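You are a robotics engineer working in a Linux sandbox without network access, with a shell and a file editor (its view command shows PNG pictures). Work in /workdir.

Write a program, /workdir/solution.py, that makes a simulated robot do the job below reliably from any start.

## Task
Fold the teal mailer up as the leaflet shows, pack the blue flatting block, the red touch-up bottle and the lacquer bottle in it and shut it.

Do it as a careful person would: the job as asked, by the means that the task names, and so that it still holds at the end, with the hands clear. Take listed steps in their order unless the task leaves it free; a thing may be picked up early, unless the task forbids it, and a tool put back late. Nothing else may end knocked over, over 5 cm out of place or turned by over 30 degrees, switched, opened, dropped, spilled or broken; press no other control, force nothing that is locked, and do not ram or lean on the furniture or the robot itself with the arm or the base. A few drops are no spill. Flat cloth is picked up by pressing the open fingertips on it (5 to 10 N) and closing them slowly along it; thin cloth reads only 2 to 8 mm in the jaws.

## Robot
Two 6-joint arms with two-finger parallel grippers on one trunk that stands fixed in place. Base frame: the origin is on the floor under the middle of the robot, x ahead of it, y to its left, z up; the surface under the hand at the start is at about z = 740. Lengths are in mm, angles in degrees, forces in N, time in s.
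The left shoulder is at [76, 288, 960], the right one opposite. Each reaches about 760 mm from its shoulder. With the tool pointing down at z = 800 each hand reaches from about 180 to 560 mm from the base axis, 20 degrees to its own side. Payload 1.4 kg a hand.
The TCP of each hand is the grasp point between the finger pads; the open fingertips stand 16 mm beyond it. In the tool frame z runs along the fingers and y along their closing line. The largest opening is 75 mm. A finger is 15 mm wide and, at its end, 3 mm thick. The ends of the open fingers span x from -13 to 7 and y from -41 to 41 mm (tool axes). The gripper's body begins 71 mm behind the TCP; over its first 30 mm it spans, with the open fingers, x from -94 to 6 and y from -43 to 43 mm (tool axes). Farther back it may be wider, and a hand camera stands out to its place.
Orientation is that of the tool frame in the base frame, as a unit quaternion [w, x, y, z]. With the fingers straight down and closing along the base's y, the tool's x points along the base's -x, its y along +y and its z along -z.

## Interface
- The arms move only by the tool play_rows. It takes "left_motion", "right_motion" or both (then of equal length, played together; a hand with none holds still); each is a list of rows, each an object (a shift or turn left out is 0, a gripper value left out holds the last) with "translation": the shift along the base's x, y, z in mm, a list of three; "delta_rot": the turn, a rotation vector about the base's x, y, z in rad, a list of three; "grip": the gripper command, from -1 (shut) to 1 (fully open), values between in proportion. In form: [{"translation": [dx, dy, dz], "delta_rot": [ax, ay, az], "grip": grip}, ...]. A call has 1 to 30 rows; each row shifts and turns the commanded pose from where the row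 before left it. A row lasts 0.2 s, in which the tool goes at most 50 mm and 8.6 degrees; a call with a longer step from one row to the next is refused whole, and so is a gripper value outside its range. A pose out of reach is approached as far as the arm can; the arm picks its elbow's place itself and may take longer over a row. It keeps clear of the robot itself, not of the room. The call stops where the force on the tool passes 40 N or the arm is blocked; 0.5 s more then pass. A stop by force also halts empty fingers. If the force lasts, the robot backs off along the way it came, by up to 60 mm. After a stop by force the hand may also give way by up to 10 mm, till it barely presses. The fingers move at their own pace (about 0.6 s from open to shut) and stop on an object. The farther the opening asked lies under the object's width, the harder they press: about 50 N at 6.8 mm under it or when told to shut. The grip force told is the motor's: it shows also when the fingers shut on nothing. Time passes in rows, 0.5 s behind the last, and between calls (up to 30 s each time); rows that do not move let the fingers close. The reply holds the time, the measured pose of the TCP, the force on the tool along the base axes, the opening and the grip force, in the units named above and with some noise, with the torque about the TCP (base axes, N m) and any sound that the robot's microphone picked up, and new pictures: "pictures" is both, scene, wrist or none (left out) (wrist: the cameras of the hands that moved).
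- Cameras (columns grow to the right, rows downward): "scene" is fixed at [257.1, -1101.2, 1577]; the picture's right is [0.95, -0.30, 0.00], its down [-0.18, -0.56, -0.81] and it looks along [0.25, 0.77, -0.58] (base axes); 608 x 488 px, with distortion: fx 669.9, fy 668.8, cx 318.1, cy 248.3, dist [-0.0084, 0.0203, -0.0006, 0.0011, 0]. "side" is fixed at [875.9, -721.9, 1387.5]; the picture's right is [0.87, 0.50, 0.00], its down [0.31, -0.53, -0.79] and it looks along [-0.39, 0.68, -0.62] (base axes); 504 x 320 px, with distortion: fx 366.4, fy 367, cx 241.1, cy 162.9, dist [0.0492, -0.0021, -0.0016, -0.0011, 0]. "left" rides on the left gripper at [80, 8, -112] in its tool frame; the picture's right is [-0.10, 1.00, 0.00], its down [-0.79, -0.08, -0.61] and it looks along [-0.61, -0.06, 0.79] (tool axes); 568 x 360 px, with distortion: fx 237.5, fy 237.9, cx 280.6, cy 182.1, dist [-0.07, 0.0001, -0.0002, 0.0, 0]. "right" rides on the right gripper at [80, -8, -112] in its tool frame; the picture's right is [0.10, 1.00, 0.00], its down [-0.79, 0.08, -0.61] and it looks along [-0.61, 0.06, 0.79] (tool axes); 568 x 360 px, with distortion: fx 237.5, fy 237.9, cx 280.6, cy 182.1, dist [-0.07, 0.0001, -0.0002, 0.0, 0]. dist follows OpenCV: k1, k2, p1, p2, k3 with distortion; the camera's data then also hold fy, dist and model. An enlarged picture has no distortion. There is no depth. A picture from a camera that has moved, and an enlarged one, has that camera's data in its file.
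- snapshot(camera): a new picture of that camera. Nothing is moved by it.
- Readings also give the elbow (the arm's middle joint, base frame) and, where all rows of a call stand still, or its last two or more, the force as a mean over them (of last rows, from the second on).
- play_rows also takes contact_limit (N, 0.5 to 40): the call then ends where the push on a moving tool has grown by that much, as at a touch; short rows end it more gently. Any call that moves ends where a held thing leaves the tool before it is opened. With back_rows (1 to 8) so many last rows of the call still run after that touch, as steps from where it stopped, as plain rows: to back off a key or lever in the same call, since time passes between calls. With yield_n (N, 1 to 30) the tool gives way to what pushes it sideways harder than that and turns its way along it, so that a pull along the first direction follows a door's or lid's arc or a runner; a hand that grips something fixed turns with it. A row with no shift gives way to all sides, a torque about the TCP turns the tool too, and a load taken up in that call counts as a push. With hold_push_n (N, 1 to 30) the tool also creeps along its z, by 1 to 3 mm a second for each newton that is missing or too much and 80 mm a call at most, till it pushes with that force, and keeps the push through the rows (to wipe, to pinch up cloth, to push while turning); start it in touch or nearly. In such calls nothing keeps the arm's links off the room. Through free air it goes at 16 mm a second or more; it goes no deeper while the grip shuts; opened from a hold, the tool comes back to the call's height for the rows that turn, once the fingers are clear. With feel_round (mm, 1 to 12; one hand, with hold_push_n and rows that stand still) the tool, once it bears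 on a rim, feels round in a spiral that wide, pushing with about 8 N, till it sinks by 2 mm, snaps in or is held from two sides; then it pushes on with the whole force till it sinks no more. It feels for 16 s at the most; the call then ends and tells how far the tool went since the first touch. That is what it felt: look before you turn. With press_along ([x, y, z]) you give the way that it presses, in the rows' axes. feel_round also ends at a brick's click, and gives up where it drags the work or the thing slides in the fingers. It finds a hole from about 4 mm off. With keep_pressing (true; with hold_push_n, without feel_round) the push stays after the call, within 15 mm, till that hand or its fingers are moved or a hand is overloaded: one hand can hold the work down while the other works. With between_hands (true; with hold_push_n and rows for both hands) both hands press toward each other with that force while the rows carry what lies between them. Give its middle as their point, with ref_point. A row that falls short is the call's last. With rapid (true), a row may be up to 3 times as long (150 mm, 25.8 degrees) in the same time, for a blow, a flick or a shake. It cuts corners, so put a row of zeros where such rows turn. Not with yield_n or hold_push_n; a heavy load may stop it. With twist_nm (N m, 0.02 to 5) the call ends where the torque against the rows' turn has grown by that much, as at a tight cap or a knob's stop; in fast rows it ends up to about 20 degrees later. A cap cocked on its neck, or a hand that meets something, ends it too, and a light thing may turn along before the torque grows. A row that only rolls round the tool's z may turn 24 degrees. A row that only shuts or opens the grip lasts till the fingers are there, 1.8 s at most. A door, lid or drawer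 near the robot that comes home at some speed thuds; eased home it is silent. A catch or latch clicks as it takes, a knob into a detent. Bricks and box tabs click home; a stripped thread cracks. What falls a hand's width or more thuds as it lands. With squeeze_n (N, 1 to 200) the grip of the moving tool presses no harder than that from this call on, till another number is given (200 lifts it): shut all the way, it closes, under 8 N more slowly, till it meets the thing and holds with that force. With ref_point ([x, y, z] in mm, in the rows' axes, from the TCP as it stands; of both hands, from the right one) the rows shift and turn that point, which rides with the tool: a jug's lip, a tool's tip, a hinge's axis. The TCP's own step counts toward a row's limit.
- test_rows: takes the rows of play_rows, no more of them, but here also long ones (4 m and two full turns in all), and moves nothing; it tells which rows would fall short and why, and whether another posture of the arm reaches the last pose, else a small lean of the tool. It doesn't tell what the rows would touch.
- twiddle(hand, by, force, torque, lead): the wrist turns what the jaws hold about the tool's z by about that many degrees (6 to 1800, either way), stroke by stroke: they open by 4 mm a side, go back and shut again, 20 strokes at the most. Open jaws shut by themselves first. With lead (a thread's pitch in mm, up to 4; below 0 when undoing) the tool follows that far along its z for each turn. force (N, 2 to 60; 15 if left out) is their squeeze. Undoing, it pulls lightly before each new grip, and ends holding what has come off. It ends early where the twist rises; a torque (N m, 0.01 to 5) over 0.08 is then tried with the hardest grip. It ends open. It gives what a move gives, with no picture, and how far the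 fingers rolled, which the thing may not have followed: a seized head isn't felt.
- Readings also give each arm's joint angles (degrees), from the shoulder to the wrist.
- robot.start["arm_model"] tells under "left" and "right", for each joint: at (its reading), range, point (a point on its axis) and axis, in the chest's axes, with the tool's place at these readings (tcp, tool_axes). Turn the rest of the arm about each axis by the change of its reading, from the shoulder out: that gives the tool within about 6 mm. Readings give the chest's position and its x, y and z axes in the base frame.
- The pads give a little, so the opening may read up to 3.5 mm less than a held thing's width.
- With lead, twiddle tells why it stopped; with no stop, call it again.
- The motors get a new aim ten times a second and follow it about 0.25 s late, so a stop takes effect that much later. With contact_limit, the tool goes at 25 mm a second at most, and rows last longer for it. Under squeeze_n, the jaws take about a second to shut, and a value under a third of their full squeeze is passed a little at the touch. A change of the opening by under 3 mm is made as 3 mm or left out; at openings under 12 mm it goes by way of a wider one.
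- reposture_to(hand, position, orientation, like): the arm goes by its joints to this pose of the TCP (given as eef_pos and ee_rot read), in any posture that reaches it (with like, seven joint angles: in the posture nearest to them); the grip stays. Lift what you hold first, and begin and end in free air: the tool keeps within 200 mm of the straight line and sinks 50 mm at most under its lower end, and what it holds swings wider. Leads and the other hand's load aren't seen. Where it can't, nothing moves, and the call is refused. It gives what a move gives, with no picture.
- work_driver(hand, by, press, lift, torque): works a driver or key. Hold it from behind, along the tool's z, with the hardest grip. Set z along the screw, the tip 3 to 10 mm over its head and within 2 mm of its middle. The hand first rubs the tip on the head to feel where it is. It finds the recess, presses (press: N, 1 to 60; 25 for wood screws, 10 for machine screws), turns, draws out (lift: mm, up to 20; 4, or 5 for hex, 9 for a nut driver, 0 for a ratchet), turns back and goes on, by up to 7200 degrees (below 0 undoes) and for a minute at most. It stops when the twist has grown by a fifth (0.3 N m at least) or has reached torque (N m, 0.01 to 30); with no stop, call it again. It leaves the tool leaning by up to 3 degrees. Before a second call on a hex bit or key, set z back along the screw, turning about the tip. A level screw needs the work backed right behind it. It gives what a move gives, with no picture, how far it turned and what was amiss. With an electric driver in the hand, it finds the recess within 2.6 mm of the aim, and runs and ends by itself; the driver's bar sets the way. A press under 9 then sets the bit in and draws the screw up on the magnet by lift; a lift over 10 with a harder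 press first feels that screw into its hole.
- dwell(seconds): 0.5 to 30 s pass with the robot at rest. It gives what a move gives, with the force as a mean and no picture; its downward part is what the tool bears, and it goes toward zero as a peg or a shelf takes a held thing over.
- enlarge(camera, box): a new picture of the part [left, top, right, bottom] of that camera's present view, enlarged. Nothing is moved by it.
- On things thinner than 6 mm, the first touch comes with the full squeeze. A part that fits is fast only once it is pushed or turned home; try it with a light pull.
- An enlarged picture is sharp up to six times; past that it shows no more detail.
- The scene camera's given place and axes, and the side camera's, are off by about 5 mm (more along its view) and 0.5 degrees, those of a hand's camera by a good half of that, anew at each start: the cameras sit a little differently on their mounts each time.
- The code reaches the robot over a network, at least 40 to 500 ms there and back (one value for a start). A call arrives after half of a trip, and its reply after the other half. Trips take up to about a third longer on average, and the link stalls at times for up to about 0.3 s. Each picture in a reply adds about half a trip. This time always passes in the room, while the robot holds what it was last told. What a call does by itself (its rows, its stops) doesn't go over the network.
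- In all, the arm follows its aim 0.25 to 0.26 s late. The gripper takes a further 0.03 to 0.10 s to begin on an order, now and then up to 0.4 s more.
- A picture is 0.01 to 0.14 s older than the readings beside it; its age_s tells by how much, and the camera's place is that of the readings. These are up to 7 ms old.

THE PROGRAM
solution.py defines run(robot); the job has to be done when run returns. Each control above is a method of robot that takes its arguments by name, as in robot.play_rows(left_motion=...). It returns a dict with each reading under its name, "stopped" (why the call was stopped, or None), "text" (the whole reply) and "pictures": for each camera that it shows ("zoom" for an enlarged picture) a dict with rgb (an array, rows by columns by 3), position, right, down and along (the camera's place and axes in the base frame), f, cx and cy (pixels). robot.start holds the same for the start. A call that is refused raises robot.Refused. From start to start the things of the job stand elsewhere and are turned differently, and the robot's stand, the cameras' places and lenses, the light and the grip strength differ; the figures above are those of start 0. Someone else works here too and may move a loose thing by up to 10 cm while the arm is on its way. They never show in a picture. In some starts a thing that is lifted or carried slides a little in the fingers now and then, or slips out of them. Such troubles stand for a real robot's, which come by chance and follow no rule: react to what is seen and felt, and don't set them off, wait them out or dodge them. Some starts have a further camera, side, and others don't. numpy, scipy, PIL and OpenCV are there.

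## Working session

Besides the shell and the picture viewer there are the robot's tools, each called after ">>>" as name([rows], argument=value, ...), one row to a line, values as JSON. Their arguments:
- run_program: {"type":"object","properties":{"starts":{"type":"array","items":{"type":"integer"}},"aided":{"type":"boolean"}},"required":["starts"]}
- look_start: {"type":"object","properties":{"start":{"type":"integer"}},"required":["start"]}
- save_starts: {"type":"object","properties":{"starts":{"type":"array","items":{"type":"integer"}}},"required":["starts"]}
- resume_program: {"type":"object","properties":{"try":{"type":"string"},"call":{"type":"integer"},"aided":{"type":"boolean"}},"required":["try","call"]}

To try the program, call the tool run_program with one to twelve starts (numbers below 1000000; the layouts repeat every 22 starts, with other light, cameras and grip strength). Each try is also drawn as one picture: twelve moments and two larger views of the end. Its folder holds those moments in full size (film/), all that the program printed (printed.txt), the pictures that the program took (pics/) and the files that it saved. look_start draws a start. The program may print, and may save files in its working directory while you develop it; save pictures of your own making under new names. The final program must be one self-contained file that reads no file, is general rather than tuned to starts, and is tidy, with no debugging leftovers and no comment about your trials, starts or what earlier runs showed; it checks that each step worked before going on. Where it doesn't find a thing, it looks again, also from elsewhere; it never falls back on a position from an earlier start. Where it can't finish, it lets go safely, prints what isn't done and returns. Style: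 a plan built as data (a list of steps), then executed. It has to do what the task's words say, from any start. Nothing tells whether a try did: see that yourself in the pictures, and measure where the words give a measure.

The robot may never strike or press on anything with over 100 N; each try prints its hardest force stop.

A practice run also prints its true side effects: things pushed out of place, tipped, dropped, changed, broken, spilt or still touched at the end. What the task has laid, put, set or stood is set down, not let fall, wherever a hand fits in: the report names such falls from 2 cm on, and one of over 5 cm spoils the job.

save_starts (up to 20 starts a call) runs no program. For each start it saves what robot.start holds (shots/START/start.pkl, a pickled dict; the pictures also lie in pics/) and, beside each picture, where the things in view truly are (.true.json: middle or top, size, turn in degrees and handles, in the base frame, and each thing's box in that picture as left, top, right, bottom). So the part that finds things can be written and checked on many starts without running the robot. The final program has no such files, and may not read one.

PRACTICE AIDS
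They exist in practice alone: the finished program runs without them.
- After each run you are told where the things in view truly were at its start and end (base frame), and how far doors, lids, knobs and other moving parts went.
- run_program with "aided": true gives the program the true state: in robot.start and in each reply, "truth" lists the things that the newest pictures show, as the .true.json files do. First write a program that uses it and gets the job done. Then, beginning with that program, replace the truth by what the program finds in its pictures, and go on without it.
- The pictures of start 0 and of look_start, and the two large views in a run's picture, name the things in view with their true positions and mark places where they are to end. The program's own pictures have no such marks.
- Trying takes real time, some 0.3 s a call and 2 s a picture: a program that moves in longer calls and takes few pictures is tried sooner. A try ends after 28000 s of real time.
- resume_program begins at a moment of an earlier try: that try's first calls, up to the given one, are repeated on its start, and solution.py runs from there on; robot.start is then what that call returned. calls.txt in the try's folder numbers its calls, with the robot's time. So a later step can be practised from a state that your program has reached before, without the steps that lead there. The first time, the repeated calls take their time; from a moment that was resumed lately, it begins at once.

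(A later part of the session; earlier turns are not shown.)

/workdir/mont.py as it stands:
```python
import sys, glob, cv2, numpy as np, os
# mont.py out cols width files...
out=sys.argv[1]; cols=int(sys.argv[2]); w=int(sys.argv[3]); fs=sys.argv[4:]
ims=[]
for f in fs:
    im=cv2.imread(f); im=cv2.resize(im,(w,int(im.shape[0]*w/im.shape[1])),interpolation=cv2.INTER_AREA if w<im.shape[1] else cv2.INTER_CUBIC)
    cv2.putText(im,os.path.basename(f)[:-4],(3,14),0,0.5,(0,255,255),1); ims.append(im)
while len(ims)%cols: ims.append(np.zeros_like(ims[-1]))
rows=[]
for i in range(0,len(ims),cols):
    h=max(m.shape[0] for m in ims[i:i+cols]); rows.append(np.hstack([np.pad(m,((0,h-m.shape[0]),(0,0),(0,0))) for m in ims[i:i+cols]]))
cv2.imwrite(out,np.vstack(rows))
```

>>> resume_program(try="025_start8", call=85, aided=true)

```text
start 8: the program ran to its end; ended at 154 s after 63 calls; force stops 0; side effects: kit box is still touched; picture: runs/026_start8/film.png
truly, at the start (base frame, mm): teal mailer middle [442.0, 18.0, 741.0], turned 162.0 degrees; blue flatting block middle [456.0, -307.0, 750.0], turned -114.0 degrees; teal mailer inside top [440.0, 15.0, 743.0], turned 162.0 degrees; red touch-up bottle middle [403.0, 218.0, 760.0], turned 129.0 degrees; lacquer bottle middle [560.0, 326.0, 760.0], turned -149.0 degrees; teal mailer right lid wing middle [298.0, -103.0, 741.0], turned to 0.0 degrees (shut 90.0, open 0.0); teal mailer right back ear middle [318.0, -25.0, 741.0], turned to 0.0 degrees (shut 90.0, open 0.0); teal mailer right front ear middle [368.0, 127.0, 741.0], turned to -0.0 degrees (shut 90.0, open 0.0); teal mailer lid middle [391.0, -135.0, 741.0], turned to -0.0 degrees (shut 90.0, open 0.0); teal mailer back wall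 middle [416.0, -59.0, 741.0], turned to -0.0 degrees (shut 90.0, open 0.0); teal mailer tuck flap middle [367.0, -207.0, 741.0], turned to -0.0 degrees (shut 90.0, open 0.0); teal mailer right wall top middle [295.0, 67.0, 741.0], turned to -0.0 degrees (shut 90.0, open 0.0); teal mailer right outer wall middle [329.0, 56.0, 741.0], turned to -0.0 degrees (shut 90.0, open 0.0); teal mailer right inner wall middle [262.0, 78.0, 741.0], turned to -0.0 degrees (shut 90.0, open 0.0); teal mailer front wall middle [467.0, 95.0, 741.0], turned to 0.0 degrees (shut 90.0, open 0.0); teal mailer left lid wing middle [484.0, -165.0, 741.0], turned to 0.0 degrees (shut 90.0, open 0.0)
truly, at the end (base frame, mm): teal mailer middle [440.0, 30.0, 741.0], turned 175.0 degrees; blue flatting block middle [541.0, -392.0, 750.0], turned -115.0 degrees; teal mailer inside top [440.0, 26.0, 743.0], turned 175.0 degrees; red touch-up bottle middle [478.0, 411.0, 760.0], turned 129.0 degrees; lacquer bottle middle [560.0, 326.0, 760.0], turned -149.0 degrees; teal mailer front wall middle [448.0, 111.0, 742.0], turned to 1.0 degrees (shut 90.0, open 0.0); teal mailer back wall middle [433.0, -51.0, 741.0], turned to 0.0 degrees (shut 90.0, open 0.0); teal mailer right front ear middle [344.0, 119.0, 742.0], turned to 0.1 degrees (shut 90.0, open 0.0); teal mailer right outer wall middle [322.0, 41.0, 742.0], turned to 0.0 degrees (shut 90.0, open 0.0); teal mailer right back ear middle [329.0, -40.0, 742.0], turned to 0.2 degrees (shut 90.0, open 0.0); teal mailer right wall top middle [287.0, 44.0, 742.0], turned to -0.0 degrees (shut 90.0, open 0.0); teal mailer left back ear middle [536.0, -59.0, 742.0], turned to 0.2 degrees (shut 90.0, open 0.0); teal mailer lid middle [425.0,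 -131.0, 742.0], turned to -0.0 degrees (shut 90.0, open 0.0); teal mailer left front ear middle [551.0, 100.0, 742.0], turned to 0.1 degrees (shut 90.0, open 0.0); teal mailer left outer wall middle [558.0, 19.0, 742.0], turned to 0.0 degrees (shut 90.0, open 0.0); teal mailer right lid wing middle [328.0, -121.0, 742.0], turned to 0.1 degrees (shut 90.0, open 0.0)
truly, parts that move: teal mailer right lid wing turns from 90 (shut) to 0 (open) degrees: 0 at the start, 0 to 0.2 on the way, 0.1 at the end; teal mailer right back ear turns from 90 (shut) to 0 (open) degrees: 0 at the start, 0 to 0.2 on the way, 0.2 at the end; teal mailer right front ear turns from 90 (shut) to 0 (open) degrees: -0 at the start, -0 to 0.1 on the way, 0.1 at the end; teal mailer lid turns from 90 (shut) to 0 (open) degrees: -0 at the start, -0 to 0.1 on the way, -0 at the end; teal mailer back wall turns from 90 (shut) to 0 (open) degrees: -0 at the start, -0 to -0 on the way, 0 at the end; teal mailer tuck flap turns from 90 (shut) to 0 (open) degrees: -0 at the start, -0 to -0 on the way, -0 at the end; teal mailer right wall top turns from 90 (shut) to 0 (open) degrees: -0 at the start, -0 to -0 on the way, -0 at the end; teal mailer right outer wall turns from 90 (shut) to 0 (open) degrees: -0 at the start, -0 to -0 on the way, 0 at the end
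```

```bash
cd /workdir && cat runs/026*/log.txt; python mont.py tmp/m.png 3 500 runs/026*/z*.jpg
```

```text
== step 6 edge_test [] call 85
down 14 91 [ 26.4 -124.8 0.8] [0. 0.7 2.9] 0.00 [440.0 31.0 741.0]
edge 93 [ 27.6 -118.4 1.3] [-0.9 0.8 0.9] 0.00 [440.0 31.0 741.0]
edge 95 [ 27.2 -111.1 1.1] [-1.4 2.1 1.4] 0.00 [440.0 31.0 741.0]
edge 97 [ 27.1 -109.8 1.2] [-0.7 4.6 1.5] -0.00 [440.0 31.0 741.0]
lift 0 99 [ 27.1 -109.7 1.5] [-0.1 4.9 -0.4] 0.00 [440.0 31.0 741.0]
lift 3 101 [ 27.3 -109.8 2.2] [0.6 5.2 0.6] 0.30 [440.0 31.0 741.0]
lift 6 103 [ 27.3 -109.8 2.2] [ 0.2 4.3 -0.5] 0.40 [440.0 30.0 741.0]
lift 9 105 [ 27.2 -109.8 3.3] [-0.4 4. -0.4] 1.00 [440.0 30.0 741.0]
lift 14 107 [ 27.4 -109.6 5.5] [ 0.9 3.5 -0.3] 3.0 [440.0 30.0 741.0]
down 4 111 [ 26.6 -126. 0.6] [ 1.5 -0.2 1.5] 0.70 [440.0 30.0 741.0]
edge 113 [ 27.3 -117.7 1.2] [ 0.2 0.6 -0.4] 0.00 [440.0 30.0 741.0]
edge 115 [ 26.6 -110.8 1.2] [-0.4 2.5 0.5] 0.00 [440.0 30.0 741.0]
edge 117 [ 26.6 -109.7 3.5] [0.4 4.5 1.8] 0.00 [440.0 30.0 741.0]
lift 0 119 [ 31.4 -96.5 4.4] [-0.1 0.5 0.6] -0.00 [440.0 30.0 741.0]
lift 3 121 [ 28.2 -93. 4.7] [ 1.7 -0.8 -1. ] -0.00 [440.0 30.0 741.0]
lift 6 123 [ 28.6 -92.5 4.6] [ 0. 0. -0.1] 0.00 [440.0 30.0 741.0]
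lift 9 125 [ 28.3 -92.1 5.6] [ 0.6 -0.8 -0.3] 0.00 [440.0 30.0 741.0]
lift 14 127 [ 27.6 -91.6 11.2] [-0.4 0.5 -0.4] 0.00 [440.0 30.0 741.0]
down 24 131 [ 25.5 -125.4 1.2] [ 0.6 -0.4 3.3] 0.00 [440.0 30.0 741.0]
edge 133 [ 26.5 -121.6 1.7] [1. 2.6 2.8] 0.00 [440.0 30.0 741.0]
edge 135 [ 25.1 -110.8 1.8] [-0.3 1.2 1.2] 0.00 [440.0 30.0 741.0]
edge 137 [ 25.4 -109.2 1.5] [-0.7 6.4 5.8] -0.00 [440.0 30.0 741.0]
lift 0 139 [ 25.4 -109.3 2. ] [-0.2 5.6 2. ] 0.00 [440.0 30.0 741.0]
lift 3 141 [ 25.2 -109.4 2.1] [0.3 4.7 1.3] 0.00 [440.0 30.0 741.0]
lift 6 143 [ 25.3 -109.4 2.2] [2.2 5. 0.1] 0.00 [440.0 30.0 741.0]
lift 9 145 [ 25.3 -109.4 2.5] [0.3 3.8 0.1] 0.00 [440.0 30.0 741.0]
lift 14 147 [ 25.5 -109.2 4.9] [-0.3 5.3 -1. ] 2.2 [440.0 30.0 741.0]
== end 7 call 148
```

View /workdir/tmp/m.png

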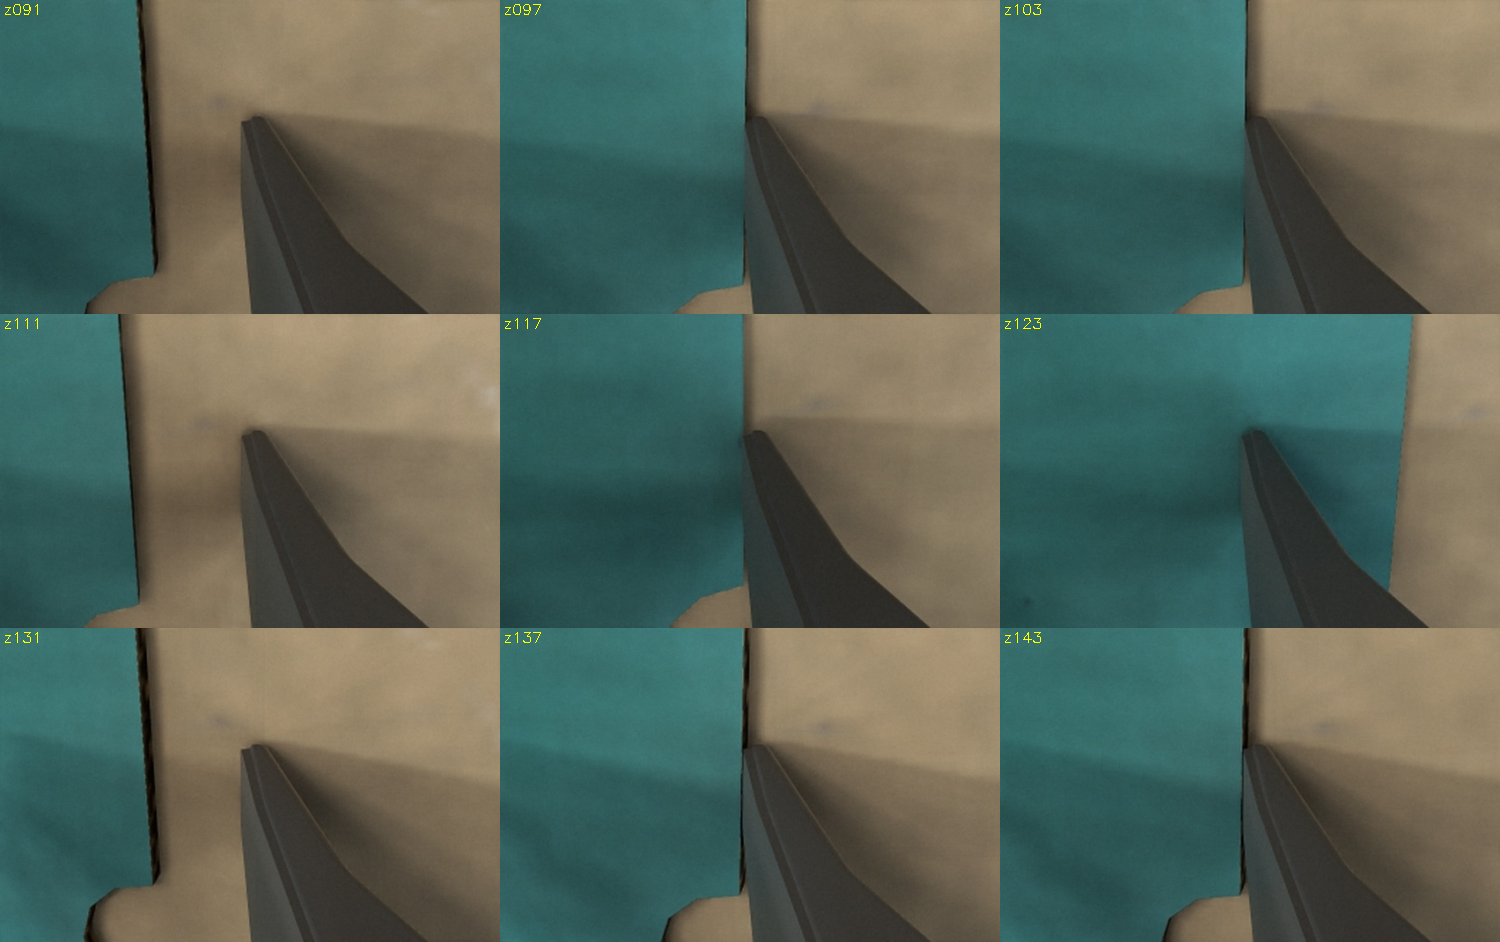

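```bash
cd /workdir && ls && wc -l src/*.py && cat mk.sh
```

```text
box.py
devlib.py
dry.py
e.py
kin.py
mk.sh
mont.py
pics
runs
shots
solution.py
src
start0
tmp
vis.py
  165 src/a_geo.py
  104 src/b_arm.py
  136 src/c_see.py
  158 src/d_fit.py
  100 src/e_rig.py
  183 src/f_steps.py
   14 src/y_exp.py
   26 src/y_exp2.py
   79 src/z_dev.py
  965 total
#!/bin/bash
# mk.sh [last] [run step]
cd /workdir; { cat src/[a-z]_*.py; echo "LAST=${1:-None}"; if [ -n "$2" ]; then echo "RESUME=('$2',$3)"; else echo "RESUME=None"; fi; } > solution.py
python -m pyflakes solution.py 2>/dev/null | head; python -c "import ast;ast.parse(open('solution.py').read())"
[ -n "$2" ] && grep -h "== \(step\|end\) $3 " runs/$2/log.txt; true
```

```bash
cd /workdir && cat src/a_geo.py src/b_arm.py
```

```text
import cv2
import numpy as np
from scipy.spatial.transform import Rotation

TABLE = 740.0
CARD = 3.0
UP = np.array([0.0, 0.0, 1.0])
TIP = np.array([0.0, 0.0, 16.0])
HANDS = ("left", "right")
OTHER = {"left": "right", "right": "left"}
OUTWARD = {"left": 1, "right": -1}


class Trouble(Exception):
    """A step did not come out as it should."""


# ---------------------------------------------------------------- geometry

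def vec(*values):
    return np.array(values, float)


def unit(v):
    return np.asarray(v, float) / np.linalg.norm(v)


def sin(degrees):
    return np.sin(np.radians(degrees))


def cos(degrees):
    return np.cos(np.radians(degrees))


def wrap(degrees):
    return (degrees + 180) % 360 - 180


def heading(degrees):
    return vec(cos(degrees), sin(degrees), 0)


def bearing(v):
    return np.degrees(np.arctan2(v[1], v[0]))


def rot(rotvec):
    return cv2.Rodrigues(np.asarray(rotvec, float))[0]


def turn(axis, degrees):
    return rot(np.asarray(axis, float) * np.radians(degrees))


def rotvec(R):
    return Rotation.from_matrix(R).as_rotvec()


def inside(polygon, points):
    a, b = polygon, np.roll(polygon, -1, 0)
    x, y = points[:, :1], points[:, 1:2]
    cut = (b[:, 0] - a[:, 0]) * (y - a[:, 1]) / (b[:, 1] - a[:, 1] + 1e-12) + a[:, 0]
    return (((a[:, 1] > y) != (b[:, 1] > y)) & (x < cut)).sum(1) % 2 == 1


# ---------------------------------------------------------------- the mailer
# Its frame lies under the middle of the floor panel: u to the right, v toward the lid, w up.

def make_panels():
    """name: (parent, point on the crease, axis that folds it inward, outline on the flat blank)"""
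    def arc(u, v, radius, first, last, n):
        return [(u + radius * cos(t), v + radius * sin(t)) for t in np.linspace(first, last, n)]

    def strip(u0, u1, half0, half1):
        return [(u0, -half0), (u1, -half1), (u1, half1), (u0, half0)]

    def band(half, v0, v1):
        return [(-half, v0), (half, v0), (half, v1), (-half, v1)]

    panels = {
        "floor": (None, (0, 0), (1, 0), band(85.7, -49, 49)),
        "front": ("floor", (0, -49), (-1, 0),
                  [(-82.4, -49), (-82.4, -114)] + arc(0, -114, 11, 180, 0, 7) + [(82.4, -114), (82.4, -49)]),
        "back": ("floor", (0, 49), (1, 0), band(82.4, 49, 114)),
        "lid": ("back", (0, 114), (1, 0), band(74.4, 114, 208.6)),
        "tuck": ("lid", (0, 208.6), (1, 0),
                 [(-69.4, 208.6), (69.4, 208.6)] + arc(45.4, 243, 24, 0, 90, 5) + arc(-45.4, 243, 24, 90, 180, 5)),
    }
    ear = [(82.4, 52), (123, 52), (126.5, 55.5), (126.5, 97), (102, 111), (82.4, 112)]
    wing = [(74.4, 117), (84, 118), (94, 122), (104, 129), (116, 140), (129.5, 156), (129.5, 182), (74.4, 202)]
    for sign, side in ((-1, "left "), (1, "right ")):
        for name, parent, outline in (
                ("front ear", "front", [(u, -v) for u, v in ear[::-1]]),
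                ("back ear", "back", ear),
                ("wing", "lid", wing),
                ("outer", "floor", strip(85.7, 150.8, 50, 50)),
                ("top", side + "outer", strip(150.8, 157.5, 46, 46)),
                ("inner", side + "top", strip(157.5, 219.5, 46, 43.5))):
            panels[side + name] = (parent, (sign * outline[0][0], 0), (0, -sign),
                                   [(sign * u, v) for u, v in outline[::sign]])
    return {name: (parent, vec(*point, CARD / 2), vec(*axis, 0), np.array(outline, float))
            for name, (parent, point, axis, outline) in panels.items()}


def make_rim(spacing=4.0):
    """Points along all outlines: their panel, place, outward direction and whether they lie on a crease."""
    rows = []
    for index, name in enumerate(NAMES):
        outline = PANELS[name][3]
        for a, b in zip(outline, np.roll(outline, -1, 0)):
            n = max(1, round(np.linalg.norm(b - a) / spacing))
            out = unit([b[1] - a[1], a[0] - b[0]])
            points = a + np.outer((np.arange(n) + 0.5) / n, b - a)
            crease = np.any([inside(PANELS[m][3], points + 0.4 * out) for m in NAMES if m != name], 0)
            rows += [(index, *point, *out, flag) for point, flag in zip(points, crease)]
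    rows = np.array(rows)
    return rows[:, 0].astype(int), rows[:, 1:3], rows[:, 3:5], rows[:, 5] > 0


def hangs_on(name, crease):
    return name is not None and (name == crease or hangs_on(PANELS[name][0], crease))


PANELS = make_panels()
NAMES = list(PANELS)
CREASES = NAMES[1:]
RIM_PANEL, RIM_POINT, RIM_OUT, RIM_CREASE = make_rim()
HANGS_ON = np.array([[hangs_on(name, crease) for crease in CREASES] for name in NAMES])


class Mailer:
    """Its state: place (3), tilt about x and y, yaw, then the angle of every crease (mm, degrees)."""
    KEYS = ["x", "y", "z", "tilt x", "tilt y", "yaw"] + CREASES

    def __init__(self, state):
        self.state = np.array(state, float)
        self.p = self.state[:3]
        self.R = rot(np.radians([state[3], state[4], 0])) @ turn(UP, state[5])
        self.u, self.v = self.R[:, 0], self.R[:, 1]

    def __getitem__(self, key):
        return self.state[self.KEYS.index(key)]

    def at(self, u, v, w=0.0):
        return self.p + self.R @ vec(u, v, w)

    def local(self, points):
        return (points - self.p) @ self.R

    def frames(self):
        frames = {"floor": (self.R, self.p)}
        for name, angle in zip(CREASES, self.state[6:]):
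            parent, point, axis, _ = PANELS[name]
            R, p = frames[parent]
            fold = turn(axis, angle)
            frames[name] = (R @ fold, p + R @ (point - fold @ point))
        return frames

    def on(self, panel, u, v, w=CARD / 2):
        """Where a point of the flat blank is now."""
        R, p = self.frames()[panel]
        return p + R @ vec(u, v, w)


# ---------------------------------------------------------------- the arms

class Arm:
    """One arm's kinematics, and the errors between its readings and where the hand truly is.

    error: joint offsets (6, degrees), sag under its weight (6, degrees), camera mount (3 mm, 3 degrees).
    """
    JOINTS = [0, 1, 3, 4, 5, 6]
    ERROR_SPREAD = vec(1.2, 1.8, 2.2, 3, 3, 3, 0, .3, .5, .7, .3, 0, 2.2, 2.2, 2.2, .3, .3, .3)
    PLAY_SPREAD = vec(.1, .1, .12, .25, .25, .25)

    def __init__(self, name, start):
        model, chest = start["arm_model"][name], np.array(start["chest position"], float)
        self.name = name
        self.q0 = np.array(model["at"], float)[self.JOINTS]
        self.limits = np.array(model["range"], float)[self.JOINTS]
        self.points = np.array(model["point"], float)[self.JOINTS] + chest
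        self.axes = np.array([unit(model["axis"][j]) for j in self.JOINTS])
        self.tcp = np.array(model["tcp"], float) + chest
        self.R0 = Rotation.from_matrix(np.array(model["tool_axes"]).T).as_matrix()
        self.base = vec(*self.points[0][:2], TABLE)
        self.error = np.zeros(18)
        self.read(start)
        self.resync()

    def read(self, reply):
        self.q = np.array(reply[self.name + "_joint angles"], float)[self.JOINTS]
        self.read_p = np.array(reply[self.name + "_eef_pos"], float)
        self.read_R = Rotation.from_quat(np.roll(reply[self.name + "_ee_rot"], -1)).as_matrix()
        self.gap = reply[self.name + "_finger_gap"]
        self.force = np.array(reply[self.name + "_force"], float)

    def resync(self):
        """After a stop the robot's command is where the hand has got to."""
        self.command, self.aim, self.aim_q = (self.read_p, self.read_R), self.pose(), self.q

    def forward(self, q):
        R, t, points, axes = np.eye(3), np.zeros(3), [], []
        for point, axis, angle in zip(self.points, self.axes, q - self.q0):
            points.append(R @ point + t)
            axes.append(R @ axis)
            joint = turn(axis, angle)
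            R, t = R @ joint, t + R @ (point - joint @ point)
        return R @ self.tcp + t, R @ self.R0, np.array(points), np.array(axes)

    def inverse(self, p, R, q=None):
        """Joint angles for a pose, and how far they keep from their limits (below zero: out of reach)."""
        q = vec(bearing(p - self.base), 40, 90, 35, 90, 0) if q is None else q
        for _ in range(30):
            p_now, R_now, points, axes = self.forward(q)
            miss = np.r_[p - p_now, 200 * rotvec(R @ R_now.T)]
            if np.linalg.norm(miss) < 0.2:
                q = wrap(q)
                return q, np.minimum(q - self.limits[:, 0], self.limits[:, 1] - q).min()
            J = np.vstack([np.cross(axes, p_now - points).T, 200 * axes.T])
            step = np.degrees(J.T @ np.linalg.solve(J @ J.T + 9 * np.eye(6), miss))
            q = q + step * min(1, 25 / np.abs(step).max())
        return np.clip(wrap(q), *self.limits.T), -90.0

    def offsets(self, q, error):
        p, _, points, axes = self.forward(q)
        return error[:6] + error[6:12] * (np.cross(p - points, -UP) * axes).sum(1) / 400

    def drift(self, q, error, play=0):
        """The rigid motion (R, t) from the hand as read at these joint angles to the true hand."""
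        p0, R0 = self.forward(q)[:2]
        p1, R1 = self.forward(q + self.offsets(q, error) + play)[:2]
        return R1 @ R0.T, p1 - R1 @ R0.T @ p0

    def pose(self):
        R, t = self.drift(self.q, self.error)
        return R @ self.read_p + t, R @ self.read_R

    def tip(self, offset=TIP):
        p, R = self.pose()
        return p + R @ offset

    def command_for(self, p, R):
        """The pose to ask for so that the hand truly goes to (p, R)."""
        q, margin = self.inverse(p, R, self.aim_q)
        if margin > -20:
            self.aim_q = q - self.offsets(q, self.error)
        drift, t = self.drift(self.aim_q, self.error)
        return drift.T @ (p - t), drift.T @ R


def tool(along, closing, camera):
    """The hand's orientation: fingers along one direction, closing along another, its camera toward a third."""
    z = unit(along)
    x = unit(np.cross(closing, z))
    x = x if x @ camera > 0 else -x
    return np.column_stack([x, np.cross(z, x), z])


def leaning(toward, tilt):
    """A direction that leans from straight down toward a level one."""
    return unit([toward[0], toward[1], 0]) * sin(tilt) - UP * cos(tilt)


def tip_at(point, R, offset=TIP):
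    """The pose that puts a point of the hand (the fingertips, unless told otherwise) at a place."""
    return point - R @ offset, R
```

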